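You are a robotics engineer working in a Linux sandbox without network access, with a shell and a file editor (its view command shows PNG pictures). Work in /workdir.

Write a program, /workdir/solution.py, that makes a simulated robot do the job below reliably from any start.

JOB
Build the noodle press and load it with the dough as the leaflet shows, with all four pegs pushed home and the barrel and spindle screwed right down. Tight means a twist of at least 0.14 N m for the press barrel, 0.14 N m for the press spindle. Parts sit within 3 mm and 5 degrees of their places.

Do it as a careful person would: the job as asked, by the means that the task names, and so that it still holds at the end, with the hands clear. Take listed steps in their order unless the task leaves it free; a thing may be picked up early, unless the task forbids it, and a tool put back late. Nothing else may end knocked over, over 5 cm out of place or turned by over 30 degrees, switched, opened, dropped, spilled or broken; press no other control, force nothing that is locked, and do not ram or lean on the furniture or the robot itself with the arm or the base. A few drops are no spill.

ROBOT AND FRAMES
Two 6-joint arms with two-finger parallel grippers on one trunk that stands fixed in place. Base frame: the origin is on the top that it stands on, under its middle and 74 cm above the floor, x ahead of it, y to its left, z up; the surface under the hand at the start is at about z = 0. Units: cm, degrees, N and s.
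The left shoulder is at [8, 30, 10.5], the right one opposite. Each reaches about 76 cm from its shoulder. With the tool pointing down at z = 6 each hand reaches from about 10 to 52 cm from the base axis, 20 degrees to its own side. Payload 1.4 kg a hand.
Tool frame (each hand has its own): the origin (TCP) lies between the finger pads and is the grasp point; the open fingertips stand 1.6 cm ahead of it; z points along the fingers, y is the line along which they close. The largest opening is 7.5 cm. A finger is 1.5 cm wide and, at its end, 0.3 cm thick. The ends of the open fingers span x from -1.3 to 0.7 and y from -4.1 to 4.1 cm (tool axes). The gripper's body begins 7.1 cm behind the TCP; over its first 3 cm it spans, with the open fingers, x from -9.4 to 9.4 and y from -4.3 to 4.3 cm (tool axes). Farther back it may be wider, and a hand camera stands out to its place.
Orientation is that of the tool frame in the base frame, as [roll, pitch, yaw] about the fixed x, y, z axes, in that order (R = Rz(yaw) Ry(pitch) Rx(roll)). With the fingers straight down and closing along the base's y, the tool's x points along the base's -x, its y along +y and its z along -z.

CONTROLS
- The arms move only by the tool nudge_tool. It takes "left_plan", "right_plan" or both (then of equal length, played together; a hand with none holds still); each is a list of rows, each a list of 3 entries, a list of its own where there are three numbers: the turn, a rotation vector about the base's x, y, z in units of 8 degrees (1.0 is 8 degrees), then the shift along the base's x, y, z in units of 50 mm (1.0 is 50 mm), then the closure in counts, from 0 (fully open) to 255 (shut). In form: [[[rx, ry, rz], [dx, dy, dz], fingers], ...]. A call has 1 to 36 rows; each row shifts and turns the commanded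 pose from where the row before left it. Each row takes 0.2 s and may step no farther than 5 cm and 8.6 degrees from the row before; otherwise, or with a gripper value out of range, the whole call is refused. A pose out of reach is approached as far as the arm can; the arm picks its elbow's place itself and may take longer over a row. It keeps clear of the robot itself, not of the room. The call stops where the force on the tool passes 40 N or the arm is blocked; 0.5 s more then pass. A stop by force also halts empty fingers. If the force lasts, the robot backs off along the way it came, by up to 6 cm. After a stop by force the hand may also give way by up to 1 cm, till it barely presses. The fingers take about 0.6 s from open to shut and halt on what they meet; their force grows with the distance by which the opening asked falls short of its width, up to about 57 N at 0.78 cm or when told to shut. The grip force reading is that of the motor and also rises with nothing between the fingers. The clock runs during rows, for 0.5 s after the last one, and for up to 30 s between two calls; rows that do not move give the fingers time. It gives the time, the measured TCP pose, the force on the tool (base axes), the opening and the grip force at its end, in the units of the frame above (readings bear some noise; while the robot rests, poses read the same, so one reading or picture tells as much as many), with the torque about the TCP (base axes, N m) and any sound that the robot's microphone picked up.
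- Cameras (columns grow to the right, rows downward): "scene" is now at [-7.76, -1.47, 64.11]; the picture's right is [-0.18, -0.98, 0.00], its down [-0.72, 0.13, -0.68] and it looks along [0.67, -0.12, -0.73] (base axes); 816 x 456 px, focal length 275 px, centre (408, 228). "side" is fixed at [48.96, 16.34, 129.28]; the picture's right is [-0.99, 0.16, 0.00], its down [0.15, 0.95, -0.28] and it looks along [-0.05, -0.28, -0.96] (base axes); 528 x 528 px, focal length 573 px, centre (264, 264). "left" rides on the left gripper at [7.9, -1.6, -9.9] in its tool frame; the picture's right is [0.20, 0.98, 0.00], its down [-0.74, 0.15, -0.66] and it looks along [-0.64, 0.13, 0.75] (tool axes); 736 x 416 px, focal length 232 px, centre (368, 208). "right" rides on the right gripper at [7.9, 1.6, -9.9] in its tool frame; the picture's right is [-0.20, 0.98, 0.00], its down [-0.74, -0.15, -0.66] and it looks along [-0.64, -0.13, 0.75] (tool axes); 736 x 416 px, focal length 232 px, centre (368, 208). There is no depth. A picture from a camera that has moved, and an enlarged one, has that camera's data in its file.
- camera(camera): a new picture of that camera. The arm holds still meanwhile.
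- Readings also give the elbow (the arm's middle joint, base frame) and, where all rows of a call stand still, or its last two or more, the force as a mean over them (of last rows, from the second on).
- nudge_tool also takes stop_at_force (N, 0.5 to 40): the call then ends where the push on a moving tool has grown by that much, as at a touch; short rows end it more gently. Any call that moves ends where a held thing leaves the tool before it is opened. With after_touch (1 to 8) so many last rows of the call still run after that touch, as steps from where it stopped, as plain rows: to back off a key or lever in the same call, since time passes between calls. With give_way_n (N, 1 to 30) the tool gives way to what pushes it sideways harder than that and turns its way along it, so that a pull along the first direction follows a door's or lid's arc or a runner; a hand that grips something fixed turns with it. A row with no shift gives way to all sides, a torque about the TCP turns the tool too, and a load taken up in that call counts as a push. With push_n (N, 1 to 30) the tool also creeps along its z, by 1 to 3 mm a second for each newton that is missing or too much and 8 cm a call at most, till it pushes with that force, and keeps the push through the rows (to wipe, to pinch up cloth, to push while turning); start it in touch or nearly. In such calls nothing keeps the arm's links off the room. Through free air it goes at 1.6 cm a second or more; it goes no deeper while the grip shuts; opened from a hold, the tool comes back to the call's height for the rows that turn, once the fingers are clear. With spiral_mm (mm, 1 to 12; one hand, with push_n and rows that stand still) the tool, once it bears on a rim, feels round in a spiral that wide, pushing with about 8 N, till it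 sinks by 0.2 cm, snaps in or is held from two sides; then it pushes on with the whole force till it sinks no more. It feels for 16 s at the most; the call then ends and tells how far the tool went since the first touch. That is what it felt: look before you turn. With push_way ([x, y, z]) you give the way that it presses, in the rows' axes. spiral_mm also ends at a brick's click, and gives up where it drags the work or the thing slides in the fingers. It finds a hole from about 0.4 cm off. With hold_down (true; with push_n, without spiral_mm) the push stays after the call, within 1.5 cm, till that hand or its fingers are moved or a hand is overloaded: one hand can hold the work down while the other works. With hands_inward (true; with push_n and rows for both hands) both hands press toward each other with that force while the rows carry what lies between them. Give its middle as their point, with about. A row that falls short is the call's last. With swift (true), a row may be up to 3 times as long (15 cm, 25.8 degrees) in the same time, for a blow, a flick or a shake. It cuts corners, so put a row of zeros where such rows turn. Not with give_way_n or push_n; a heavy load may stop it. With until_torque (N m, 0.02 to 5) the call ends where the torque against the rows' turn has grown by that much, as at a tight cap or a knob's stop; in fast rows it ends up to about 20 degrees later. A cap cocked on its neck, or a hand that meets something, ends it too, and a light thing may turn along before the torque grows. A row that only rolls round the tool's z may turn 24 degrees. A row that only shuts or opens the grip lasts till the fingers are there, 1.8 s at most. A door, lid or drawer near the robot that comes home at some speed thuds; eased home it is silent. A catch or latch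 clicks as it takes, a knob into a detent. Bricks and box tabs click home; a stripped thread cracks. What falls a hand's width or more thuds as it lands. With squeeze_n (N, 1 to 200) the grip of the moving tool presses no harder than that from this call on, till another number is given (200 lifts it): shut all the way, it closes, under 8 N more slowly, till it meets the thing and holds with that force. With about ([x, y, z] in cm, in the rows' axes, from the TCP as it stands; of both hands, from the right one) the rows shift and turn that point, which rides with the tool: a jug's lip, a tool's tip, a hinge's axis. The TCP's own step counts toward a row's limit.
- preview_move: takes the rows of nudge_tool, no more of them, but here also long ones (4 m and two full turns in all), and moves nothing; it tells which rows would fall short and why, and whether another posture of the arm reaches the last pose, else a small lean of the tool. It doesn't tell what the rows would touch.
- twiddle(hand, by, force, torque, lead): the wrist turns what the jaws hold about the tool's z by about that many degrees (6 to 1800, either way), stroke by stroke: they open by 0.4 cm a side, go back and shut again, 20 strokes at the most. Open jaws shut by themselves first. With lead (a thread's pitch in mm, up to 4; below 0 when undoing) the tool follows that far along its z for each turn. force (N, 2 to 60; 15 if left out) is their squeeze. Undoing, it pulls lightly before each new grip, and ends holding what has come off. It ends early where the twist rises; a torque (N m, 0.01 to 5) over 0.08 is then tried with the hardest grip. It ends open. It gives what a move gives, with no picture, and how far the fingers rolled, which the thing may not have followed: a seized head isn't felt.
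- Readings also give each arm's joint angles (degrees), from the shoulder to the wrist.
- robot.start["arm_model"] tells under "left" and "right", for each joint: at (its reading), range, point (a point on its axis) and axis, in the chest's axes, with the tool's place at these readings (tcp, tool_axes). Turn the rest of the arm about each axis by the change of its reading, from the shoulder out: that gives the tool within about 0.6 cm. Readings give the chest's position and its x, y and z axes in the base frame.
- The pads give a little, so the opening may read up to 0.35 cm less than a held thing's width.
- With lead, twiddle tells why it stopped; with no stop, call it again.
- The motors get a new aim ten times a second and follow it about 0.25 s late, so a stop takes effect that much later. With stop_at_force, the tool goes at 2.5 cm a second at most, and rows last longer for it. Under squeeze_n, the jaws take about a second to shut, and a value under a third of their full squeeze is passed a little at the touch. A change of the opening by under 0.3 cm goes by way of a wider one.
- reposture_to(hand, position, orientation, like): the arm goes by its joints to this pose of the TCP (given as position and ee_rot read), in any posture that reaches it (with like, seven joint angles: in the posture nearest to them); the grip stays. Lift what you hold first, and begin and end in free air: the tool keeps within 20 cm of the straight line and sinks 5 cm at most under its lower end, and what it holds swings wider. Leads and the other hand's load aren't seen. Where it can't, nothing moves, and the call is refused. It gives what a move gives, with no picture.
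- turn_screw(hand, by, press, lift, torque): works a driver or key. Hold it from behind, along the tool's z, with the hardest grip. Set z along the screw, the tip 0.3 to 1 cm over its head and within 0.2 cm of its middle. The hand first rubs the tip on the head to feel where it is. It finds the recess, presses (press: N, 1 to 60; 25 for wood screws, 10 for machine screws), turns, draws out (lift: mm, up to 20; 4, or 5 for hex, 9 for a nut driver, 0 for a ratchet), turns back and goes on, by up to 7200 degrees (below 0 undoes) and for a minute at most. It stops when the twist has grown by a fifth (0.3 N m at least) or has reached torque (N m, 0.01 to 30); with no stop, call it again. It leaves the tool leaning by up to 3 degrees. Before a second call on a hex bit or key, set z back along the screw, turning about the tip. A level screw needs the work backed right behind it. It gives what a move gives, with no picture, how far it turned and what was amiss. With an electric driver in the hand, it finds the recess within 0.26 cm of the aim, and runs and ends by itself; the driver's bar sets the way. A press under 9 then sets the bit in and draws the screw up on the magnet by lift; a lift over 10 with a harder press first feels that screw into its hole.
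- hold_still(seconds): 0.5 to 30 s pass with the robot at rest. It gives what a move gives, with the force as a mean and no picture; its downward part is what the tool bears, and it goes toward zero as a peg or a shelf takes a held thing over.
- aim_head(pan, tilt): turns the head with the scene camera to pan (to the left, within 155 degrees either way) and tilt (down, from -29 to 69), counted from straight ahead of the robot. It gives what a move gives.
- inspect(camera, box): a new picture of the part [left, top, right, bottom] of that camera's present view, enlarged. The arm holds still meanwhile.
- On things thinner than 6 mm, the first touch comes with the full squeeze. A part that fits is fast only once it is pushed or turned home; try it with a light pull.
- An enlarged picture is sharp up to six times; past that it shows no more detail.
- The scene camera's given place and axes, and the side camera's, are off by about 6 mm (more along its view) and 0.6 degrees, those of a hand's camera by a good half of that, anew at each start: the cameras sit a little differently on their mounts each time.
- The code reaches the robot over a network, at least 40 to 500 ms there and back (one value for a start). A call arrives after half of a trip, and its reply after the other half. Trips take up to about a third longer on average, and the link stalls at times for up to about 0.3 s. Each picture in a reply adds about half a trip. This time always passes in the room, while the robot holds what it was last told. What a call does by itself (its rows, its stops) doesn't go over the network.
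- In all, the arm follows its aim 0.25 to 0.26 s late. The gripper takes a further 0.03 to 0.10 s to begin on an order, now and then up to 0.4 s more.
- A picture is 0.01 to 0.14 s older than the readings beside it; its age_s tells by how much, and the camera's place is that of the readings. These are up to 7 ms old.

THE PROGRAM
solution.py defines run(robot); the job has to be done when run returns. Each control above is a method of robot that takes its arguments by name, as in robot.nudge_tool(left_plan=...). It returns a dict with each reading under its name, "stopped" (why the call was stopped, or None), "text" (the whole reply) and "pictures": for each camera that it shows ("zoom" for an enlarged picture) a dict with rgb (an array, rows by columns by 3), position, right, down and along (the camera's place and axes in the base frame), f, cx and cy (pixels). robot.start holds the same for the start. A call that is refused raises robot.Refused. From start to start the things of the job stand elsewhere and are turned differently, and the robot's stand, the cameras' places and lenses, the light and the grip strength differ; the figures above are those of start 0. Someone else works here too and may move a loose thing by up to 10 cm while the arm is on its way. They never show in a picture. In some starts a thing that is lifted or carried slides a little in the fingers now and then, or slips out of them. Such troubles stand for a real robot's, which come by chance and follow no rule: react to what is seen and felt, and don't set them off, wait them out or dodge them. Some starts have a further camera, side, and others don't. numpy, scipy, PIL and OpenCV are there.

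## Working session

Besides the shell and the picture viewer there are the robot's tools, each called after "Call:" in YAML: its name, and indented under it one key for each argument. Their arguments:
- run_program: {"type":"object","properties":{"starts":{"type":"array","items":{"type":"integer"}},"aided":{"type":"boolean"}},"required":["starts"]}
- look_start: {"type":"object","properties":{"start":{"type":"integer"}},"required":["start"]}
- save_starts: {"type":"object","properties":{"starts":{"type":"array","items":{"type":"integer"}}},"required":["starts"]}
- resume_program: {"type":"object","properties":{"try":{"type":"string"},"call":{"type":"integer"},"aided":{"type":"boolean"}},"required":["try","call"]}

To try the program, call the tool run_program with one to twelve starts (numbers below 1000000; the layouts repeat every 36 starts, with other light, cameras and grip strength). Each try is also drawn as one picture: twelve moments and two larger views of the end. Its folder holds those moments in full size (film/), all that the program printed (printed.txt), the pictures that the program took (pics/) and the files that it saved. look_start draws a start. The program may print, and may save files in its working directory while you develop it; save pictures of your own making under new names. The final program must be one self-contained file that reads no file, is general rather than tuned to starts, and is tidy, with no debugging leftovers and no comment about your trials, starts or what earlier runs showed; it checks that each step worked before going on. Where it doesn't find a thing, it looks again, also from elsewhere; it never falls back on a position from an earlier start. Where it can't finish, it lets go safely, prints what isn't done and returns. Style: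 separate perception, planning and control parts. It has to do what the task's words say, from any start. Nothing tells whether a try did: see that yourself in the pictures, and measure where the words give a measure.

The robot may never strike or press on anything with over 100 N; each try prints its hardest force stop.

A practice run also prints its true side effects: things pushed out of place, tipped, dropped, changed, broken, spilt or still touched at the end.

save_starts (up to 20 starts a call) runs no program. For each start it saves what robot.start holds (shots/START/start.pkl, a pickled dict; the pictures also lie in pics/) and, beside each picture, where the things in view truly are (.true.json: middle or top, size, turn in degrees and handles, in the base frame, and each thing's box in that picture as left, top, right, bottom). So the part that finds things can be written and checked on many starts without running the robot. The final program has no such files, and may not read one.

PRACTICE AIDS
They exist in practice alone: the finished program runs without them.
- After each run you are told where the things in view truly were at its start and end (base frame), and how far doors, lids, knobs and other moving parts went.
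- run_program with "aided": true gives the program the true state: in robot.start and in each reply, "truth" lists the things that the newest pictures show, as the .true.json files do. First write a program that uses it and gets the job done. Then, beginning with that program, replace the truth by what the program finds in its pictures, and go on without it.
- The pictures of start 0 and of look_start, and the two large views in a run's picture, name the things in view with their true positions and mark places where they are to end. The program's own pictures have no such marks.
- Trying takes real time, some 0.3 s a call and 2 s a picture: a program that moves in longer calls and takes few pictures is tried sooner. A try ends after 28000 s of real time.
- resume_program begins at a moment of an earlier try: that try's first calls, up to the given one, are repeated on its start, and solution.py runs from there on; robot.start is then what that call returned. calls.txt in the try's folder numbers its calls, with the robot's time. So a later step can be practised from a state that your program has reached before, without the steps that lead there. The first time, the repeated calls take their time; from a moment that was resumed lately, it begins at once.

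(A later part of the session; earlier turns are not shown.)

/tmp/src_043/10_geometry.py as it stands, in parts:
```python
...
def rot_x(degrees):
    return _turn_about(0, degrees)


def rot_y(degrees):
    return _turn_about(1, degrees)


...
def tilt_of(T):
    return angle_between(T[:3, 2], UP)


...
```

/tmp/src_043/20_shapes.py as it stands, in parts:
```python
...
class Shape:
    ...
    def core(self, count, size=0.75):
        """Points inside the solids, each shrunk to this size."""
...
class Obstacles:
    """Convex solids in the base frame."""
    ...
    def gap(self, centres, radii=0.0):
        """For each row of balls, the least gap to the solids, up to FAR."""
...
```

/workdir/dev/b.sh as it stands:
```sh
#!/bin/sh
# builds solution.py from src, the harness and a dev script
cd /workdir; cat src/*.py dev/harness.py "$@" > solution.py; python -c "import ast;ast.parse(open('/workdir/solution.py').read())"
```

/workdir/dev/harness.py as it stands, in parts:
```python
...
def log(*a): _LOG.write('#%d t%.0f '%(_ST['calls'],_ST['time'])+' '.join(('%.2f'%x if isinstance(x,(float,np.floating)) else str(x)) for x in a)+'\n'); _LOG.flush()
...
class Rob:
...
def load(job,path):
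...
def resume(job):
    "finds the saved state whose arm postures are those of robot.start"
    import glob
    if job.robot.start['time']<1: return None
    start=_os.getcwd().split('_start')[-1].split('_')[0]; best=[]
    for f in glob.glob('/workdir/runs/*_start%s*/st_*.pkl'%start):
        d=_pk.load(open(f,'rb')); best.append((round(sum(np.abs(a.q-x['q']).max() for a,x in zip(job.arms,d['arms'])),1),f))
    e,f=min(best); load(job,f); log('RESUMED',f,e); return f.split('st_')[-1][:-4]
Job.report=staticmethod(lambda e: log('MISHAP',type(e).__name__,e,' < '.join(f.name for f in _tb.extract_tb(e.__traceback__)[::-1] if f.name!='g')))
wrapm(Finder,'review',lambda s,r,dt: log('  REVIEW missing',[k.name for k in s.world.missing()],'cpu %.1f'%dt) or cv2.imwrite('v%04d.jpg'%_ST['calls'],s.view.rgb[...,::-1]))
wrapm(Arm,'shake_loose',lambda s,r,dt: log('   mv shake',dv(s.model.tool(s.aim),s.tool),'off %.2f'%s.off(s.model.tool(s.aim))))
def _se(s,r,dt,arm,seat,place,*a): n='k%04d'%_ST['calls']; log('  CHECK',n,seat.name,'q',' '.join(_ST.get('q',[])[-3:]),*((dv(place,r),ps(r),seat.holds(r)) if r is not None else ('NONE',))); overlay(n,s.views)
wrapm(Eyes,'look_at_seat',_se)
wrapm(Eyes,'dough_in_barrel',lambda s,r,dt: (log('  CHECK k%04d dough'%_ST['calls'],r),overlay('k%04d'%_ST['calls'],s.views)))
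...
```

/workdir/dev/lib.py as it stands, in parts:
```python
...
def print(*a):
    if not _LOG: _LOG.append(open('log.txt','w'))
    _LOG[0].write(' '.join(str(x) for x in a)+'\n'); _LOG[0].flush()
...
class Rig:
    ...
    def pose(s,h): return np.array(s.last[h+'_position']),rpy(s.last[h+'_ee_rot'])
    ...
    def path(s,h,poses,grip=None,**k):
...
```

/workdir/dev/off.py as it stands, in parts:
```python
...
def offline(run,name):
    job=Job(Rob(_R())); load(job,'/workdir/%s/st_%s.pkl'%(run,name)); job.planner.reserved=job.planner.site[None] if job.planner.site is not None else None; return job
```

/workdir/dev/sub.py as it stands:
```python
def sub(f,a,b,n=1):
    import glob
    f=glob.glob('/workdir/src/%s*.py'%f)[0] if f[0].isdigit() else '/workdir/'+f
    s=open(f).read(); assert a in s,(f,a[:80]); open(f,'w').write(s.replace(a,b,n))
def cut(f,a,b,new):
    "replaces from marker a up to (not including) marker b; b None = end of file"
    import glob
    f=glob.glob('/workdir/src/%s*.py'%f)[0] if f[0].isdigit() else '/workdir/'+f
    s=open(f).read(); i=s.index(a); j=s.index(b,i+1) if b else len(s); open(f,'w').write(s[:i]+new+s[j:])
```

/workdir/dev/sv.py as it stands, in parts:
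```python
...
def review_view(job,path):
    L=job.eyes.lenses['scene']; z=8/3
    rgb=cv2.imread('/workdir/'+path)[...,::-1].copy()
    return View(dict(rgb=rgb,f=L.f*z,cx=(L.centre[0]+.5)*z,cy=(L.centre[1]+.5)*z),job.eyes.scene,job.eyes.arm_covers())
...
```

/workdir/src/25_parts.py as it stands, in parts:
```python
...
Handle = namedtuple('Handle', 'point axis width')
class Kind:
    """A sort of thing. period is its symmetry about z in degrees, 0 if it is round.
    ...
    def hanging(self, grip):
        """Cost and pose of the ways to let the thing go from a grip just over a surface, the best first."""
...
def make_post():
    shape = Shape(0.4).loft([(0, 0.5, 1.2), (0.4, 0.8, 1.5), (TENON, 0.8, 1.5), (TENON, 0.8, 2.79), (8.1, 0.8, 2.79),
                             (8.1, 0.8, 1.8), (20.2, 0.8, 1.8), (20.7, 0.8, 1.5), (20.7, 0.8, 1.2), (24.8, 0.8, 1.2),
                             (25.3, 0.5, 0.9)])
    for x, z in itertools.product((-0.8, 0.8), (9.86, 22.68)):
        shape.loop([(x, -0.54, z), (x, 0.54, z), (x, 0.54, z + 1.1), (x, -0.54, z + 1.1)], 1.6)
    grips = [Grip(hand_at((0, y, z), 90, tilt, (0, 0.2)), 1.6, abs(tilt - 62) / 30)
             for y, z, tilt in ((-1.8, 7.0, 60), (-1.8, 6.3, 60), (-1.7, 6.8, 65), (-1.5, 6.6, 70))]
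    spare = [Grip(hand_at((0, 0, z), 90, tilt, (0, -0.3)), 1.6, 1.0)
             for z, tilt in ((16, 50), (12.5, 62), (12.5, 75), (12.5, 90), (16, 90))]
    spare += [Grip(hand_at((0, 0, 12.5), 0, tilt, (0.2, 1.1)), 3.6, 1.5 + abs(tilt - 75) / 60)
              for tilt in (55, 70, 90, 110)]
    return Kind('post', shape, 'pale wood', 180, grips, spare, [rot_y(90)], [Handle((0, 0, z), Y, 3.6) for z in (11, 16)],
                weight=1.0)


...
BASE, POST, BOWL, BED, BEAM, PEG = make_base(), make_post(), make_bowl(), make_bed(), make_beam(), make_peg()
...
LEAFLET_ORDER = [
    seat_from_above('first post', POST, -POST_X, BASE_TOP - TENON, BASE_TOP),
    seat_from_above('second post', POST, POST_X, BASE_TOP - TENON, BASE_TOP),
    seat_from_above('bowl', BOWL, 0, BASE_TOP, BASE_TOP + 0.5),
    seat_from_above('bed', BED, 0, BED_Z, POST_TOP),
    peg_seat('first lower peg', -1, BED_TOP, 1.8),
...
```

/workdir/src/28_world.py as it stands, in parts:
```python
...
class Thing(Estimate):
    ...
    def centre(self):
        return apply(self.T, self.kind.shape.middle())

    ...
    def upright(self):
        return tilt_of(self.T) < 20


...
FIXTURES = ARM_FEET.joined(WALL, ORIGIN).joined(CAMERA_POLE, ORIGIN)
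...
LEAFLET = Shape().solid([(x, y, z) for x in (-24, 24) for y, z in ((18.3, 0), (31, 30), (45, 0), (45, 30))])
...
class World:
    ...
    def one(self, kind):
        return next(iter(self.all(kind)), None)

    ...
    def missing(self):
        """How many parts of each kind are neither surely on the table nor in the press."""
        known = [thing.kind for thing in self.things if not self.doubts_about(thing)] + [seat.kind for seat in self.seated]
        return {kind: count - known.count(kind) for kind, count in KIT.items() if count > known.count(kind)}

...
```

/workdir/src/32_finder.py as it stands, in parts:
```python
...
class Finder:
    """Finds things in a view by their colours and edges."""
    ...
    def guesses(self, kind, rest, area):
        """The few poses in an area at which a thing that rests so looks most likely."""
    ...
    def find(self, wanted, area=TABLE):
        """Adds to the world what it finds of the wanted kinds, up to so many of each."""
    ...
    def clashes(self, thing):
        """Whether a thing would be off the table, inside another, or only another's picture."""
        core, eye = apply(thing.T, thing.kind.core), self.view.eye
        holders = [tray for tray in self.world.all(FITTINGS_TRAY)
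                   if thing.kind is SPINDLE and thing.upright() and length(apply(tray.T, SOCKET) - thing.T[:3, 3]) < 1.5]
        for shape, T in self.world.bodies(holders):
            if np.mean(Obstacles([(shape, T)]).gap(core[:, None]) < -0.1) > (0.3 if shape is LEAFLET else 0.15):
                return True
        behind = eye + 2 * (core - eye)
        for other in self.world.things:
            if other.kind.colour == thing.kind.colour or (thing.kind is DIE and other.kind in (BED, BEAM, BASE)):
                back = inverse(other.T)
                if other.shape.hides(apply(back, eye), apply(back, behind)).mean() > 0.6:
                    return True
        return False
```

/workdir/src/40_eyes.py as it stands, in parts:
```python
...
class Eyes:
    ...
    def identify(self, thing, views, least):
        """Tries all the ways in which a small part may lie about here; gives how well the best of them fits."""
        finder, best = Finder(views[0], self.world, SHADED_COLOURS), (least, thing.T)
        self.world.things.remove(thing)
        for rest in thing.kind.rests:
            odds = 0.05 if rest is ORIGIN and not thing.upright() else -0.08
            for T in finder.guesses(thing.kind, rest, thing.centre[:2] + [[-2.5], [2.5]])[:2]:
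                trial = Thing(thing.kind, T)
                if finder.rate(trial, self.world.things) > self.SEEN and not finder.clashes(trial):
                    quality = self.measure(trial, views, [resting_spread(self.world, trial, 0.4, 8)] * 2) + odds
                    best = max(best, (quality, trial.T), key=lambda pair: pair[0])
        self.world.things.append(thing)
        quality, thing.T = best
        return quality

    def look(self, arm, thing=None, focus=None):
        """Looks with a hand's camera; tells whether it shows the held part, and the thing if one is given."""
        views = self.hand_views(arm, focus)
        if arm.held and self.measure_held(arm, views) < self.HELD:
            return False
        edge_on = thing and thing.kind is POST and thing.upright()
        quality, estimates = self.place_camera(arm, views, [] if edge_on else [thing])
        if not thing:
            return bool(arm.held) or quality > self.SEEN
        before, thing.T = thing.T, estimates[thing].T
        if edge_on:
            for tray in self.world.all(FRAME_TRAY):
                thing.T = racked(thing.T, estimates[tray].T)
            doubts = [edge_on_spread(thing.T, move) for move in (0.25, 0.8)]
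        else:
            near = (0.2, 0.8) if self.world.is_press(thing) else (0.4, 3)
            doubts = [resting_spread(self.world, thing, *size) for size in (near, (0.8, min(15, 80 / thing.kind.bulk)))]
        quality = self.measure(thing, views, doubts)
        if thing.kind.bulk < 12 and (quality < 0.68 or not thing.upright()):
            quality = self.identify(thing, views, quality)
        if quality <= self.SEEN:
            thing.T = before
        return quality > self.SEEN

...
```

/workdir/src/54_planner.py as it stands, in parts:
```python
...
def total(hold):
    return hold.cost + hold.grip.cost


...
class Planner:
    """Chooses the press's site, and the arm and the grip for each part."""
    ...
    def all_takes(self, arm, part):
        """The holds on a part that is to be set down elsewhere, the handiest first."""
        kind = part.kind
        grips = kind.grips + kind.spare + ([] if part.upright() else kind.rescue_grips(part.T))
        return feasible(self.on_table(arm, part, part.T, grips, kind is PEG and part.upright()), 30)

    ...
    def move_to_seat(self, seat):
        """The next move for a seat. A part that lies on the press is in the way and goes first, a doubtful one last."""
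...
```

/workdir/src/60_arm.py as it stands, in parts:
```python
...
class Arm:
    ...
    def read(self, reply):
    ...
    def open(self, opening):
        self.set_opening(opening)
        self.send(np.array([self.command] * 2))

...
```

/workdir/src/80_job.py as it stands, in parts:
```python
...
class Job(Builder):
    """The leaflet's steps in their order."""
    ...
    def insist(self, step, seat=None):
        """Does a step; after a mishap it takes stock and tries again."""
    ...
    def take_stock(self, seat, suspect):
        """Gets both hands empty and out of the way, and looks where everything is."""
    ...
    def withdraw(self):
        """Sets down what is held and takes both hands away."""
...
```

View /workdir/pics/a.jpg

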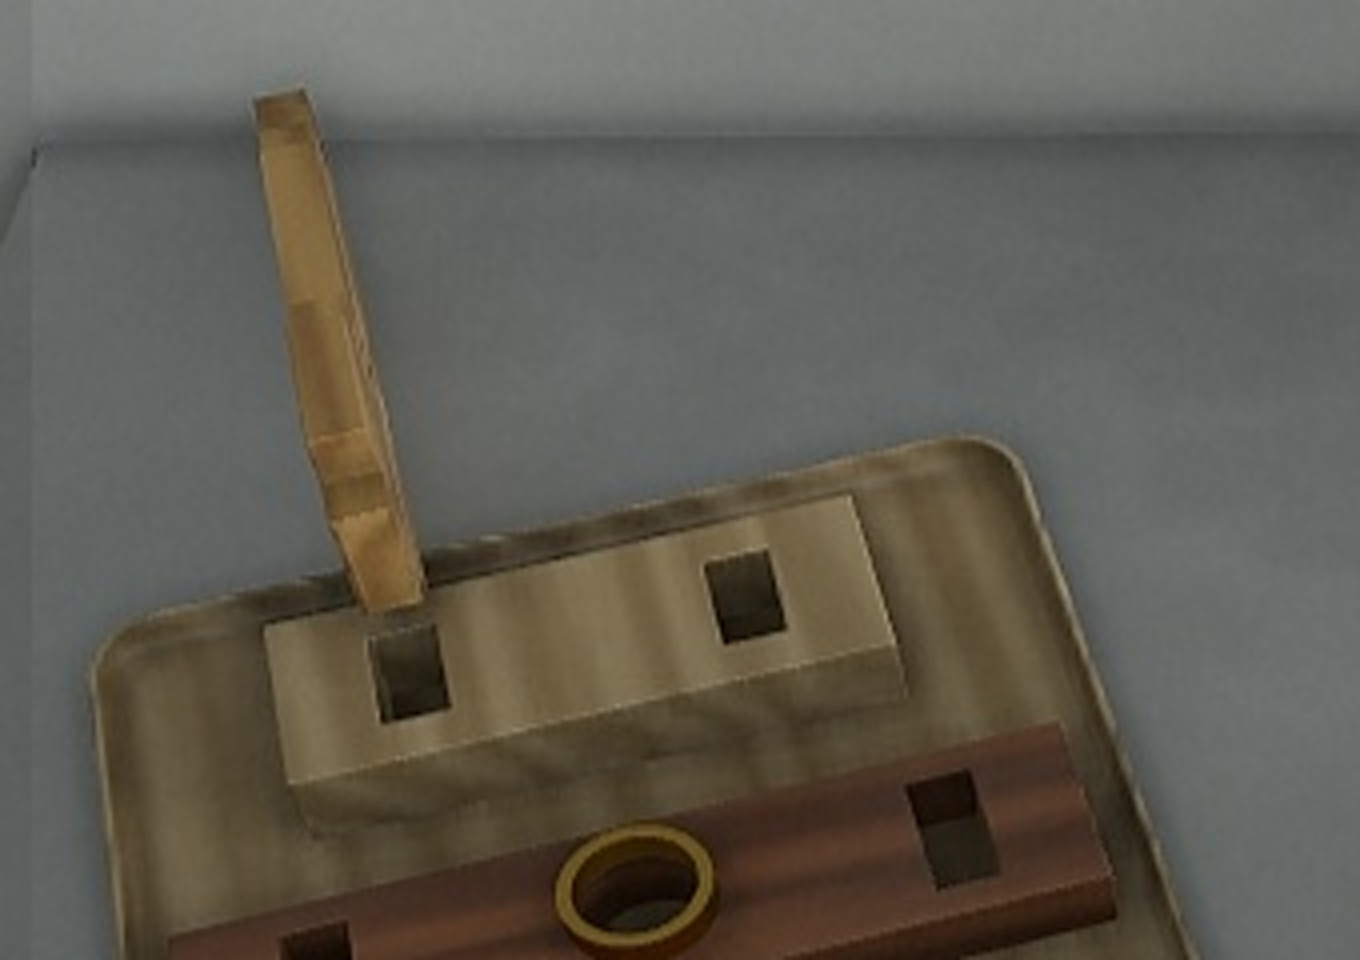

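```bash
cd /workdir && export OMP_NUM_THREADS=1 && cp -r src /tmp/src_050 && python - <<'EOF'
exec(open('/workdir/dev/sub.py').read())
sub('25',"""    return Kind('post', shape, 'pale wood', 180, grips, spare, [rot_y(90)], [Handle((0, 0, z), Y, 3.6) for z in (11, 16)],
                weight=1.0)""","""    handles = [Handle((0, 0, z), Y, 3.6) for z in (11, 16)] + [Handle((0, 0, z), X, 1.6) for z in (6.5, 11, 16)]
    return Kind('post', shape, 'pale wood', 180, grips, spare, [rot_y(90), rot_x(95)], handles, weight=1.0)""")
sub('32',"""            if np.mean(Obstacles([(shape, T)]).gap(core[:, None]) < -0.1) > (0.3 if shape is LEAFLET else 0.15):
""","""            roughly_known = shape in (LEAFLET, FIXTURES)
            if np.mean(Obstacles([(shape, T)]).gap(core[:, None]) < -0.1) > (0.3 if roughly_known else 0.15):
""")
EOF
cat > /tmp/p1.py <<'EOF'
exec(open('/workdir/dev/sv.py').read())
job=offline('runs/047_start17','s00'); W=job.world; P=job.planner
for a in job.arms: a.q=a.aim=Planner.PARK.copy()
W.things[:]=[t for t in W.things if t.kind is not POST]
v=review_view(job,'runs/050_start17/v0105.jpg')
F=Finder(v,W); print(W.missing()); F.find(W.missing())
post=W.one(POST)
for a in job.arms:
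    for h in P.all_takes(a,post)[:12]:
        print(a.side,'%.1f'%total(h),h.grip.pose[:3,3],'tilt in post %.0f'%(180-tilt_of(h.grip.pose)),'lean %.0f'%(180-tilt_of(h.tool)),[(round(c,1),round(tilt_of(T))) for c,T in POST.hanging(h.grip)[:4]])
for _ in range(4):
    m=P.move_to_seat(LEAFLET_ORDER[1])
    if m.put is None: break
    post.T=m.put
EOF
python /tmp/p1.py; cat src/50_room.py
```

```text
{<__main__.Kind object at 0x7fddbb9a7750>: 1}
#87 t0   FOUND [('post', '(50.88 28.88 4.82 y109.9 t98.4)')] cpu 6.1
left 0.7 [0.   0.   6.22] tilt in post 134 lean 36 [(np.float64(12.1), 98), (np.float64(12.3), 88), (np.float64(12.8), 80), (np.float64(13.2), 114)]
left 0.9 [0.01 0.71 5.94] tilt in post 134 lean 36 [(np.float64(12.1), 98), (np.float64(12.3), 88), (np.float64(12.8), 80), (np.float64(13.2), 114)]
left 1.0 [0.   0.08 6.23] tilt in post 118 lean 20 [(np.float64(12.1), 98), (np.float64(12.7), 82), (np.float64(12.8), 108), (np.float64(13.4), 72)]
left 1.4 [0.01 0.84 6.16] tilt in post 118 lean 20 [(np.float64(12.1), 98), (np.float64(12.7), 82), (np.float64(12.8), 108), (np.float64(13.4), 72)]
left 1.5 [0.01 0.61 5.83] tilt in post 144 lean 46 [(np.float64(12.1), 98), (np.float64(12.2), 90), (np.float64(12.8), 108), (np.float64(13.8), 124)]
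left 1.7 [ 0.01  0.61 10.33] tilt in post 144 lean 46 [(np.float64(12.1), 98), (np.float64(12.2), 90), (np.float64(12.8), 108), (np.float64(13.5), 82)]
left 1.7 [ 0.    0.   10.72] tilt in post 134 lean 36 [(np.float64(12.1), 98), (np.float64(12.3), 88), (np.float64(12.8), 80), (np.float64(13.2), 114)]
left 1.8 [-0.   -0.05  6.22] tilt in post 144 lean 46 [(np.float64(12.1), 98), (np.float64(12.2), 90), (np.float64(12.8), 108), (np.float64(13.8), 124)]
left 1.8 [ 0.01  0.71 10.44] tilt in post 134 lean 36 [(np.float64(12.1), 98), (np.float64(12.3), 88), (np.float64(12.8), 80), (np.float64(13.2), 114)]
#87 t0  PLAN left post (50.88 28.88 4.82 y109.9 t98.4) cost 12.8 grip 13 w1.6 tool tilt 36 head 20 put (18.65 19.33 4.82 y-10.0 t98.4) cpu 1.5
#87 t0  PLAN left post (18.65 19.33 4.82 y-10.0 t98.4) cost 3.3 grip 3 w1.6 tool tilt 28 head -98 put None cpu 0.0


# ======================================================================
# Planning: free room and ways through it
# ======================================================================

class Stuck(Exception):
    """A step can't be done as things stand."""


FOLDED = np.array([-20.0, 78, 72, 90, 0])      # the outer five joints of an arm that is drawn in and up


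def arm_balls(model, q, opening):
    """Centres and radii of balls that cover fingertips, fingers, palm and links, for many postures."""
    frames = model.frames(q)
    finger = FINGER_POINTS + np.multiply.outer(np.broadcast_to(opening, len(q)), [[0, 0.5, 0]])
    fingers = apply(frames[6], np.concatenate([finger, finger * [1, -1, 1]], 1))
    tips = np.tile(FINGER_POINTS[:, 2] > -1.5, 2)
    links = np.concatenate([apply(frames[joint], balls[:, :3]) for joint, balls in LINK_BALLS.items()], 1)
    return [(fingers[:, tips], 0.0), (fingers[:, ~tips], 0.0),
            (apply(frames[6], model.palm[:, :3]), model.palm[:, 3]),
            (links, np.concatenate(list(LINK_BALLS.values()))[:, 3])]


def self_gap(linkage, q, opening):
    """How much nearer the robot would let the hand come to the feet, the shoulder and the upper arm."""
    finger = np.array([(-0.3, 0.1, -0.25), (0, 1.7, -5.9), (-4.3, -1.8, -6.4)])
    finger = finger + np.multiply.outer(np.broadcast_to(opening, len(q)), [[0, 0.5, 0]])
    camera = np.tile([8.5, -2 * linkage.sign, -11.1], (len(q), 1, 1))
    frames = linkage.frames(q)
    centres = apply(frames[6], np.concatenate([finger, finger * [1, -1, 1], camera], 1))
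    from_feet = np.min([np.abs(centres - [6, y, 0]) for y in (-30, 30)], 0) - [0, 6.9, 4.5]
    from_shoulder = centres - apply(frames[1], [(0, 0, 0)]) + 0.6 * UP
    from_upper_arm = np.abs(apply(inverse(frames[1]), centres) - 13 * UP) - 13 * UP
    gaps = np.min([np.linalg.norm(np.maximum(from_feet, 0), axis=-1) - 3.7, np.linalg.norm(from_shoulder, axis=-1) - 4.5,
                   np.linalg.norm(np.maximum(from_upper_arm, 0), axis=-1) - 3.8], 0)
    return (gaps - [1.6, 1.5, 4.9, 1.6, 1.5, 4.9, 2.2]).min(1)


def arm_shape(model, q):
    """An arm's bulk as convex solids."""
    _, (fingers, _), (palm, radii), _ = arm_balls(model, q[None], OPEN)
    frames = model.frames(q)
    groups = [(apply(frames[joint], balls[:, :3]), balls[:, 3]) for joint, balls in LINK_BALLS.items()]
    tips = apply(frames[6], [(0, side * 4.1, 1.6) for side in (-1, 1)])
    groups += [(palm[0], radii), (np.r_[fingers[0], tips], np.zeros(len(fingers[0]) + 2))]
    rays = unit([ray for ray in itertools.product((-1, 0, 1), repeat=3) if any(ray)])
    shape = Shape()
    for centres, radii in groups:
        outermost = np.argmax(centres @ rays.T + radii[:, None], 0)
        shape.solid(centres[outermost] + (radii[outermost, None] + 0.2) * rays)
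    return shape


class Room:
    """The room that one arm has. Its fingers may touch the handled thing, which stands on floor."""
    LEAST = np.array([0.03, 0.25, 0.35, 1.0])
    WANTED = np.array([0.8, 1.3, 1.8, 3.0])
    CRUISING = np.array([2.5, 8.0])      # gap to things and height above the table on the way

    def __init__(self, model, bodies, handled=(), floor=0.0):
        self.model, self.floor = model, floor
        self.others, self.handled, self.handles = Obstacles(bodies), Obstacles(handled), bool(handled)

    def gaps(self, q, opening):
        """The gaps of fingertips, fingers, palm and links to things, and their heights."""
        groups = arm_balls(self.model, q, opening)
        gaps = np.stack([self.others.gap(*group) for group in groups], 1)
        gaps[:, 2] = np.minimum(gaps[:, 2], self_gap(self.model.linkage, q, opening) - 0.15)
        for k in (2, 3):
            gaps[:, k] = np.minimum(gaps[:, k], self.handled.gap(*groups[k]))
        (palm, radii), (links, thickness) = groups[2:]
        upper_arm = len(LINK_BALLS[1])
        apart = np.linalg.norm(palm[:, :, None] - links[:, None, :upper_arm], axis=-1)
        gaps[:, 3] = np.minimum(gaps[:, 3], (apart - radii[:, None] - thickness[:upper_arm]).min((1, 2)))
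        return gaps, np.stack([(centres[..., 2] - radii).min(1) for centres, radii in groups], 1)

    def reach_cost(self, tools):
        q = self.model.solve(tools)
        margin = self.model.linkage.margin(q)
        near = np.maximum(margin, 0)
        return q, np.where(margin > 0, 2 * np.exp(-near / 7) + 3 * np.exp(-near / 2), np.inf)

    def cost(self, tools, opening):
        """How cramped the arm is with its tool at each of these poses; infinite where it can't be."""
        q, cost = self.reach_cost(tools)
        reached = np.isfinite(cost)
        if reached.any():
            gaps, heights = self.gaps(q[reached], np.broadcast_to(opening, cost.shape)[reached])
            heights -= self.floor
            heights[:, 0] += np.where(heights[:, 0] > 0.05, 1, -1)
            gaps = np.minimum(gaps, heights)
            cramped = 3 * np.sum(np.maximum(1 - gaps / self.WANTED, 0) ** 2, 1)
            cost[reached] += np.where((gaps < self.LEAST).any(1), np.inf, cramped)
        return cost

    def catches(self, tools, widths):
        """Whether the fingertips would catch another thing as they shut to these widths."""
        tips = FINGER_POINTS[FINGER_POINTS[:, 2] > -1.5]
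        sweep = np.concatenate([tips + np.multiply.outer(widths / 2 + short, [[0, 1, 0]]) for short in (0.05, 0.5)], 1)
        return self.others.gap(apply(tools, np.concatenate([sweep, sweep * [1, -1, 1]], 1))) < 0

    def leeway(self, q, opening, load):
        """The least gap and height of the arm and of the points that it carries in its tool's frame."""
        gaps, heights = self.gaps(q, opening)
        leeway = np.c_[gaps.min(1), heights.min(1)]
        if load is not None:
            points = apply(self.model.tool(q), load)
            leeway = np.minimum(leeway, np.c_[self.others.gap(points), points[..., 2].min(1)])
        return leeway

    def way_out(self, T, opening, load=None):
        """The end of the best straight move, up or back, that gets the tool clear of things."""
        backward = -T[:3, 2]
        flat = unit(backward * [1, 1, 0] + 0.05 * UP)
        best = -np.inf, T
        for direction in unit([UP, UP + backward, backward, flat + backward, flat]):
            tools = shift(np.outer(np.arange(0, 9.1, 0.75), direction)) @ T
            q, cost = self.reach_cost(tools)
            count = np.isfinite(np.cumsum(cost[1:])).sum() + 1
            if count > 1 and np.isfinite(q[0]).all():
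                gaps, heights = self.leeway(q[:count], opening, load).T
                worst = np.minimum.accumulate(np.minimum(gaps - min(gaps[0], 1.0), 0))
                scores = 6 * worst + gaps + 0.3 * np.minimum(heights, self.CRUISING[1])
                best = max(best, (scores.max(), tools[scores.argmax()]), key=lambda pair: pair[0])
        return best[1]

    def detours(self, start, goal, count, wild, random):
        """Postures beside the straight way. Unless wild, they leave the tool's tilt as it is."""
        linkage = self.model.linkage
        line = start + np.clip(random.uniform(-0.3, 1.3, (count, 1)), 0, 1) * (goal - start)
        tools = linkage.tool(line)
        offsets = (random.normal(size=(count, 3)) * [0.7, 0.7, 0.5] + 0.7 * UP) * random.uniform(2, 18, (count, 1))
        nodes = linkage.solve(shift(offsets) @ tools)
        folded = np.c_[line[:, 0], np.tile(FOLDED, (count, 1))]
        nodes = np.where(np.isfinite(nodes), nodes, line)
        nodes += min(1, 3 * wild) * random.random((count, 1)) ** 2 * (folded - nodes)
        return nodes + wild * random.normal(size=nodes.shape) * random.random((count, 1)) * [25, 25, 30, 45, 45, 70]

    def exits(self, start):
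        """Postures that lie straight above, behind and around one."""
        T = self.model.linkage.tool(start)
        rays = (rot_z(np.arange(0, 360, 45))[:, None] @ rot_y([-10, -45]))[..., :3, 0].reshape(-1, 3)
        q = self.model.linkage.solve(shift(np.r_[8 * rays, [4 * UP, 9 * UP, 15 * UP, -8 * T[:3, 2]]]) @ T)
        return q[np.isfinite(q).all(1)]

    def route(self, start, goal, opening, load=None):
        """Postures that lead from start to goal with room to spare, on straight lines of the joints."""
        linkage = self.model.linkage
        ends = np.array([start, goal])
        end_leeway = self.leeway(ends, opening, load)
        least_margin = min(linkage.margin(ends).min(), 5) - 1
        random = np.random.default_rng(0)

        def free(q):
            away = np.linalg.norm((q[:, None] - ends) * JOINT_SCALE, axis=-1)
            needed = np.minimum(self.CRUISING, (end_leeway + away[..., None] * [0.15, 0.5 * slack]).min(1))
            return np.all(self.leeway(q, opening, load) > needed * slack - 0.25, 1) & (linkage.margin(q) > least_margin)

        for count, slack, wild in ((40, 1.0, 0), (100, 0.8, 0.15), (200, 0.6, 0.4), (400, 0.4, 1)):
            if free(joint_line(start, goal)).all():
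                return ends
            trees = [Tree(end, free, self.exits(end)) for end in ends]
            for k, target in enumerate(self.detours(start, goal, count, wild, random)):
                one, other = trees[::-1] if k % 2 else trees
                one.grow(target)
                if other.grow(one.nodes[-1]):
                    return shortened(trees[0].last_branch()[::-1] + trees[1].last_branch()[1:], free)
        raise Stuck('there is no free way for the arm')


JOINT_SCALE = np.array([0.7, 0.7, 0.6, 0.35, 0.35, 0.2])      # about how many cm a degree moves the hand


def joint_line(a, b):
    return np.linspace(a, b, int(length((b - a) * JOINT_SCALE) / 1.3) + 3)


class Tree:
    """Postures that are linked to a root by free lines."""

    def __init__(self, root, free, first_targets):
        self.nodes, self.parents, self.free = [root], [None], free
        for target in first_targets:
            self.grow(target, 0)

    def grow(self, target, parent=None):
        """Goes from the nearest node toward a target as far as the way is free; tells whether it gets there."""
        if parent is None:
            parent = np.linalg.norm((np.array(self.nodes) - target) * JOINT_SCALE, axis=1).argmin()
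        line = joint_line(self.nodes[parent], target)
        steps = np.cumprod(self.free(line[1:])).sum()
        arrived = steps == len(line) - 1
        if arrived or steps > 2:
            for step in list(range(6, steps - 2, 6)) + [steps if arrived else steps - 1]:
                self.nodes.append(line[step])
                self.parents.append(parent)
                parent = len(self.nodes) - 1
        return arrived

    def last_branch(self):
        branch = [len(self.nodes) - 1]
        while self.parents[branch[-1]] is not None:
            branch.append(self.parents[branch[-1]])
        return [self.nodes[k] for k in branch]


def shortened(way, free):
    """The way without the corners that can be cut."""
    for _ in range(2):
        fine, way = np.concatenate([joint_line(a, b)[:-1:4] for a, b in zip(way, way[1:])] + [way[-1:]]), way[:1]
        at, way = 0, list(way)
        while at < len(fine) - 1:
            at = next((k for k in range(len(fine) - 1, at + 1, -1) if free(joint_line(fine[at], fine[k])).all()), at + 1)
            way.append(fine[at])
        way.reverse()
    return np.array(way)
```

```bash
cd /workdir && cat src/60_arm.py; cat dev/inject.py
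```

```text
# ======================================================================
# Control: one arm
# ======================================================================

LOST = 'left the tool'      # the robot's words for a held thing that has slipped


class Mishap(Exception):
    """Something went otherwise than planned; a new look and another try may mend it."""

    def __init__(self, text, suspect=None):
        super().__init__(text)
        self.suspect = suspect      # a thing that isn't where it was thought to be


class Arm:
    """Moves an arm to true poses, making up for the lag of its joints."""
    ROW = np.array([3.8, 6.5, 12.0])      # cm, degrees of the tool and degrees of a joint in a row at full pace
    GIVE = np.array([0.72, 0.72, 0.72, 5.7, 5.7, 5.7])      # degrees that a joint gives for each N m
    DRIFT = 0.3      # the share of a long move's miss that is put down to the commanded pose, which isn't told

    def __init__(self, robot, side):
        self.robot, self.side, self.model = robot, side, ArmModel(side)
        self.linkage = self.model.linkage
        self.q = None
        self.read(robot.start)
        self.command = self.linkage.tool(self.q)
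        self.aim = self.q                   # the posture last asked for
        self.sense = np.zeros(6)            # the way that each joint last turned
        self.friction = np.array([0.22, 0.3, 0.25, 0.4, 0.27, 0.27])
        self.trim = np.zeros(6)
        self.fingers = 0
        self.held = None                    # a thing whose pose is given in the tool's frame
        self.grip = None
        self.taken = self.gripped = None    # the held thing's pose and the opening when it last came to rest
        self.fingers_seen = False

    def read(self, reply):
        roll, pitch, yaw = reply[self.side + '_ee_rot']
        q = self.linkage.solve(shift(reply[self.side + '_position']) @ rot_z(yaw) @ rot_y(pitch) @ rot_x(roll))
        if not np.isfinite(q).all():
            q = np.delete(reply[self.side + '_joint angles'], 2)
        if self.q is not None:
            self.model.travel(self.q, q)
        self.q, self.opening = q, reply[self.side + '_opening']
        self.torque = np.array(reply[self.side + '_wrist_torque'])

    @property
    def tool(self):
        return self.model.tool(self.q)

    def carry(self, thing):
        self.held, self.taken, self.gripped = thing, thing and thing.T, self.opening
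        self.model.load = thing.kind.weight if thing else 0.0

    def is_empty(self):
        """Whether the fingers have shut as far as they were told, with no part left to stop them."""
        least = OPEN * (1 - self.fingers / 255)
        return self.opening - least < min(0.25, (self.gripped - least) / 2)

    def load_points(self):
        return apply(self.held.T, self.held.kind.skin) if self.held else None

    def droop(self, q):
        return self.GIVE * (self.linkage.gravity(q, self.model.load) - self.linkage.gravity(q, 0.0))

    def commands_for(self, postures):
        return self.linkage.tool(np.clip(postures - self.droop(postures), self.linkage.LOW, self.linkage.HIGH))

    def send(self, commands, **options):
        """Plays commanded poses, one to a row. A few rows that the robot cuts short are passed over."""
        patience = 4
        while len(commands):
            commands = self.within_rows(commands)
            some = commands[:36]
            steps = step_between(np.r_[self.command[None], some[:-1]], some)
            rows = [[(step[:3] / (8 * RAD)).tolist(), (step[3:] / 5).tolist(), self.fingers] for step in steps]
            try:
                reply = self.robot.nudge_tool(**{self.side + '_plan': rows}, **options)
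            except self.robot.Refused as refusal:
                reply = dict(self.robot.hold_still(seconds=0.5), stopped=str(refusal))
            self.read(reply)
            stopped, short = reply['stopped'], re.search(r'out of reach.*?row (\d+)', reply['text'])
            self.command = self.commands_for(self.q) if stopped or short else some[-1]
            if LOST in (stopped or '') and not self.held and patience:      # it is known, or no part was carried
                commands, patience = commands[int(re.search(r'row (\d+)|$', stopped)[1] or 1) - 1:], patience - 1
                continue
            commands = commands[int(short[1]) + 1 if short else 36:]
            patience -= bool(short)
            if short and not (patience > 0 and len(commands)):
                stopped = 'the arm fell short of a pose'
            if self.held and (LOST in (stopped or '') or self.is_empty() or self.opening < self.gripped - 0.7):
                self.read(self.robot.hold_still(seconds=2))
                self.carry(None if self.is_empty() else self.held)
                stopped = stopped or 'the part has ' + LOST
            if stopped:
                self.aim, self.trim, self.sense = self.q, np.zeros(6), np.zeros(6)
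                self.command = self.commands_for(self.q)
                raise Mishap(stopped)

    def timed(self, postures, pace):
        """Postures for rows along a chain of postures, starting and ending gently."""
        fine = np.concatenate([np.linspace(a, b, int(np.abs(b - a).max() / 2) + 1, endpoint=False)
                               for a, b in zip(postures, postures[1:])] + [postures[-1:]])
        tools = self.linkage.tool(fine)
        steps = step_between(tools[:-1], tools[1:])
        sizes = np.c_[np.linalg.norm(steps[:, 3:], axis=1), np.linalg.norm(steps[:, :3], axis=1) / RAD,
                      np.abs(np.diff(fine, axis=0)).max(1)]
        clock = np.r_[0, np.cumsum((sizes / self.ROW).max(1) / pace + 1e-9)]
        for count in itertools.count(1):
            speeds = np.minimum(1, np.minimum(np.arange(1, count + 1), np.arange(count, 0, -1)) / 3.5)
            if speeds.sum() >= clock[-1]:
                times = np.cumsum(speeds) * clock[-1] / speeds.sum()
                return np.stack([np.interp(times, clock, column) for column in fine.T], 1)

    def follow(self, postures, pace=1.0, free=True, **options):
        """Goes through postures. free says that the move ends touching nothing, so that its lag tells something."""
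        start = self.aim
        rows = self.timed(np.r_[start[None], postures], pace)
        lags, anchor = [], start
        for q in rows:
            turned = np.abs(q - anchor) > 0.07
            self.sense = np.where(turned, np.sign(q - anchor), self.sense)
            anchor = np.where(turned, q, anchor)
            lags.append(self.friction * self.sense + self.trim * np.exp(-(length(q - start) / 25) ** 2))
        self.trim = lags[-1] - self.friction * self.sense
        self.aim = rows[-1]
        commands = self.commands_for(rows + lags)
        self.send(np.r_[commands, commands[-1:]], **options)
        if free:
            miss, far = self.aim - self.q, np.abs(self.aim - start) > 2
            lesson = np.clip(0.2 * miss * self.sense, -0.06, 0.06) * far
            self.friction = np.clip(self.friction + lesson, 0.08, 0.9)
            unexplained = miss - np.clip(0.5 * miss, -0.2, 0.2)
            if length(self.aim - start) > 40 and not self.held:
                self.command = moved(self.command, self.DRIFT * step_between(*self.linkage.tool(np.array([self.aim, self.q]))))
                unexplained -= self.DRIFT * miss
            self.trim = np.clip(self.trim + unexplained - lesson * self.sense, -3, 3)

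    def within_rows(self, commands):
        """The commands, with poses put between those that lie too far apart for one row."""
        chain = np.r_[self.command[None], commands]
        steps = step_between(chain[:-1], chain[1:])
        counts = np.maximum(np.linalg.norm(steps[:, 3:], axis=1) / 4.9, np.linalg.norm(steps[:, :3], axis=1) / RAD / 8.4)
        return np.concatenate([moved(T, np.outer(np.arange(1, n + 1) / n, step))
                               for T, step, n in zip(chain, steps, counts.astype(int) + 1)])

    def trace(self, poses, pace=0.4, free=True, **options):
        """Moves the tool through true poses."""
        postures = self.model.solve(poses)
        if np.any(self.linkage.margin(postures) < -3):
            raise Mishap('a pose is out of reach')
        self.follow(postures, pace, free, **options)

    def slide(self, T, pace=0.4, free=True, **options):
        """Moves the tool straight to a true pose."""
        self.trace(straight(self.model.tool(self.aim), T), pace, free, **options)

    def shake_loose(self):
        """Rocks the joints less and less, which leaves them in the middle of their friction's play."""
        swing = np.outer((1, -0.8, 0.6, -0.45, 0.3, -0.15, 0, 0), (2 * self.friction + 0.2) * (1, 1, -1, 1, 1, 1))
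        self.sense = np.zeros(6)
        self.send(self.commands_for(self.aim + self.trim + swing))
        self.trim = np.clip(self.trim + 0.8 * (self.aim - self.q), -3, 3)

    def settle(self, T, tolerance=0.1, tries=3):
        """Slides to a pose in free air, and corrects what the joints' friction leaves over."""
        self.slide(T)
        for _ in range(tries):
            if self.off(T) < tolerance:
                break
            self.shake_loose()

    def off(self, T):
        """How far the fingers, and what they hold, are from where they would be with the tool at T."""
        points = np.array([(0, -3, 1), (0, 3, 1)])
        if self.held:
            points = np.r_[points, apply(self.held.T, self.held.shape.vertices())]
        return np.linalg.norm(apply(self.tool, points) - apply(T, points), axis=1).max()

    def set_opening(self, opening):
        """The fingers take this opening during the next move."""
        self.fingers = int(round(255 * (1 - min(opening, OPEN) / OPEN)))

    def open(self, opening):
        self.set_opening(opening)
        self.send(np.array([self.command] * 2))

    def shut(self, squeeze, least=0.0):
        """Shuts the fingers with a force, but no farther than to the least opening."""
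        self.set_opening(least)
        for _ in range(4):
            before = self.opening
            self.send(np.array([self.command] * 3), squeeze_n=squeeze)
            if squeeze > 8 or abs(self.opening - before) < 0.05:
                break
DROPS={17:['peg','peg'],18:['plunger','dough'],13:['post','barrel'],0:['spindle','peg','die'],1:['beam','bed','bowl'],2:['post','plunger','spindle'],4:['peg','peg','peg'],7:['barrel','dough','spindle'],8:['beam','die','post']}
_START=int(_os.getcwd().split('_start')[-1].split('_')[0]); _DROP=list(DROPS.get(_START,[])); _RND=np.random.default_rng(_START+1); _LASTD=[None]
_go0=Hands.go
def _go(self,arm,goal,opening=None):
    if arm.held and arm.held.kind.name in _DROP and _LASTD[0]!=len(self.steps_left):
        _DROP.remove(arm.held.kind.name); _LASTD[0]=len(self.steps_left)
        way=self.room(arm).route(arm.aim,goal,arm.opening,arm.load_points())
        fine=np.concatenate([joint_line(a,b) for a,b in zip(way,way[1:])]); k=int(_RND.uniform(.1,.85)*len(fine))+1
        arm.follow(fine[1:k+1],.7); log('INJECT drop',arm.held.kind.name,ps(arm.tool@arm.held.T))
        f=int(255*(1-min(arm.opening+1.2,7.5)/7.5)); z=[[0,0,0],[0,0,0]]
        self.robot.nudge_tool(**{arm.side+'_plan':[z+[f]]*4})
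        arm.follow(fine[k:k+4] if k+1<len(fine) else fine[-1:],.7); arm.send(np.array([arm.command]*4))
    _go0(self,arm,goal,opening)
Hands.go=_go
```

```bash
cd /workdir && export OMP_NUM_THREADS=1 && python - <<'EOF'
exec(open('/workdir/dev/sub.py').read())
sub('40',"""        if thing.kind.bulk < 12 and (quality < 0.68 or not thing.upright()):
""","""        if not thing.upright() or (thing.kind.bulk < 12 and quality < 0.68):
""")
sub('40','''"""Tries all the ways in which a small part may lie about here;''','''"""Tries all the ways in which a part may lie about here;''')
sub('40',"""            for T in finder.guesses(thing.kind, rest, thing.centre[:2] + [[-2.5], [2.5]])[:2]:
""","""            for T in finder.guesses(thing.kind, rest, area)[:max(2, int(thing.kind.bulk / 4))]:
""")
sub('40',"""        self.world.things.remove(thing)
        for rest in thing.kind.rests:
""","""        area = thing.centre[:2] + np.multiply([[-1], [1]], max(2.5, thing.kind.bulk / 6))
        self.world.things.remove(thing)
        for rest in thing.kind.rests:
""")
s=open('dev/harness.py').read()
s=s.replace("""    e,f=min(best); load(job,f);""","""    e,f=min(best)
    if _os.path.exists('/workdir/dev/force.txt'):
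        f=open('/workdir/dev/force.txt').read().strip(); keep=[(a.q,a.aim,a.command,a.opening) for a in job.arms]; load(job,f)
        for a,k in zip(job.arms,keep): a.q,a.aim,a.command,a.opening=k
        log('RESUMED',f,'forced'); return f.split('st_')[-1][:-4]
    load(job,f);""")
open('dev/harness.py','w').write(s)
EOF
cat > dev/r6.py <<'EOF'
def run(robot):
    job=Job(Rob(robot))
    try:
        at=resume(job); job.planner.reserved=job.planner.site[None]
        n=len(job.world.seated); job.steps_left=LEAFLET_ORDER[n:]
        job.take_stock(None,None)
        job.insist(job.do_step,LEAFLET_ORDER[n]); job.withdraw(); log('DONE'); print('DONE')
    except Exception: log(_tb.format_exc()); print(_tb.format_exc()[-100:])
EOF
echo /workdir/runs/047_start17/st_s00.pkl > dev/force.txt; dev/b.sh dev/r6.py; sed -n 95,100p runs/050_start17/calls.txt | cut -c1-100
```

```text
95 203.9 s hold_still
96 204.7 s nudge_tool
97 206.0 s nudge_tool
98 209.4 s nudge_tool
99 209.6 s camera
100 209.8 s inspect
```

Call:
resume_program:
  try: "050_start17"
  call: 98

```text
start 17: the program ran to its end; ended at 1539 s after 504 calls; force stops 0; side effects: np post0 on the floor; picture: runs/051_start17/film.png
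truly, at the start (base frame, cm): press base middle [58.5, -12.7, 1.6], turned 15.0 degrees; press post middle [48.6, 27.6, 13.3], turned -72.0 degrees; press post middle [51.4, 19.0, 13.3], turned -72.0 degrees; steel bowl middle [22.7, -9.1, 2.2], turned -145.0 degrees; press bed middle [41.0, 20.4, 1.8], turned -72.0 degrees; noodle die middle [43.5, -43.2, 1.3], turned 116.0 degrees; rice dough middle [34.2, -58.2, 1.9], turned 151.0 degrees; press plunger middle [51.0, -50.9, 2.9], turned -85.0 degrees; press beam middle [32.4, 17.6, 1.5], turned -72.0 degrees; press peg middle [28.7, -47.8, 1.4], turned -90.0 degrees; press peg middle [39.5, -68.3, 0.9], turned 73.0 degrees; press peg middle [23.7, -47.8, 1.4], turned -90.0 degrees; press peg middle [14.5, -58.2, 0.9], turned -4.0 degrees; press barrel middle [34.0, -46.3, 3.6], turned -156.0 degrees; press spindle middle [43.4, -59.2, 2.1], turned 176.0 degrees; frame tray middle [39.6, 19.9, 1.4], turned -72.0 degrees
truly, at the end (base frame, cm): press base middle [37.8, -10.5, 1.6], turned 77.0 degrees; press post middle [9.0, 43.9, -70.8], turned -90.0 degrees; press post middle [36.0, -18.3, 13.4], turned -103.0 degrees; steel bowl middle [22.7, -9.1, 2.2], turned -145.0 degrees; press bed middle [41.0, 20.4, 1.8], turned -72.0 degrees; noodle die middle [43.5, -43.2, 1.3], turned 116.0 degrees; rice dough middle [34.2, -58.2, 1.9], turned 151.0 degrees; press plunger middle [51.0, -50.9, 2.9], turned -85.0 degrees; press beam middle [32.4, 17.6, 1.5], turned -72.0 degrees; press peg middle [28.7, -47.8, 1.4], turned -90.0 degrees; press peg middle [39.5, -68.3, 0.9], turned 73.0 degrees; press peg middle [23.7, -47.8, 1.4], turned -90.0 degrees; press barrel middle [34.0, -46.3, 3.6], turned -156.0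 degrees; press spindle middle [43.4, -59.2, 2.1], turned 176.0 degrees; press leaflet middle [64.5, -45.0, 13.3], turned -90.0 degrees; fittings tray middle [37.2, -47.5, 1.6], turned -90.0 degrees
, line 3298, in insist
    raise Stuck(str(trouble))
<run_path>.Stuck: the post is not where it was
```

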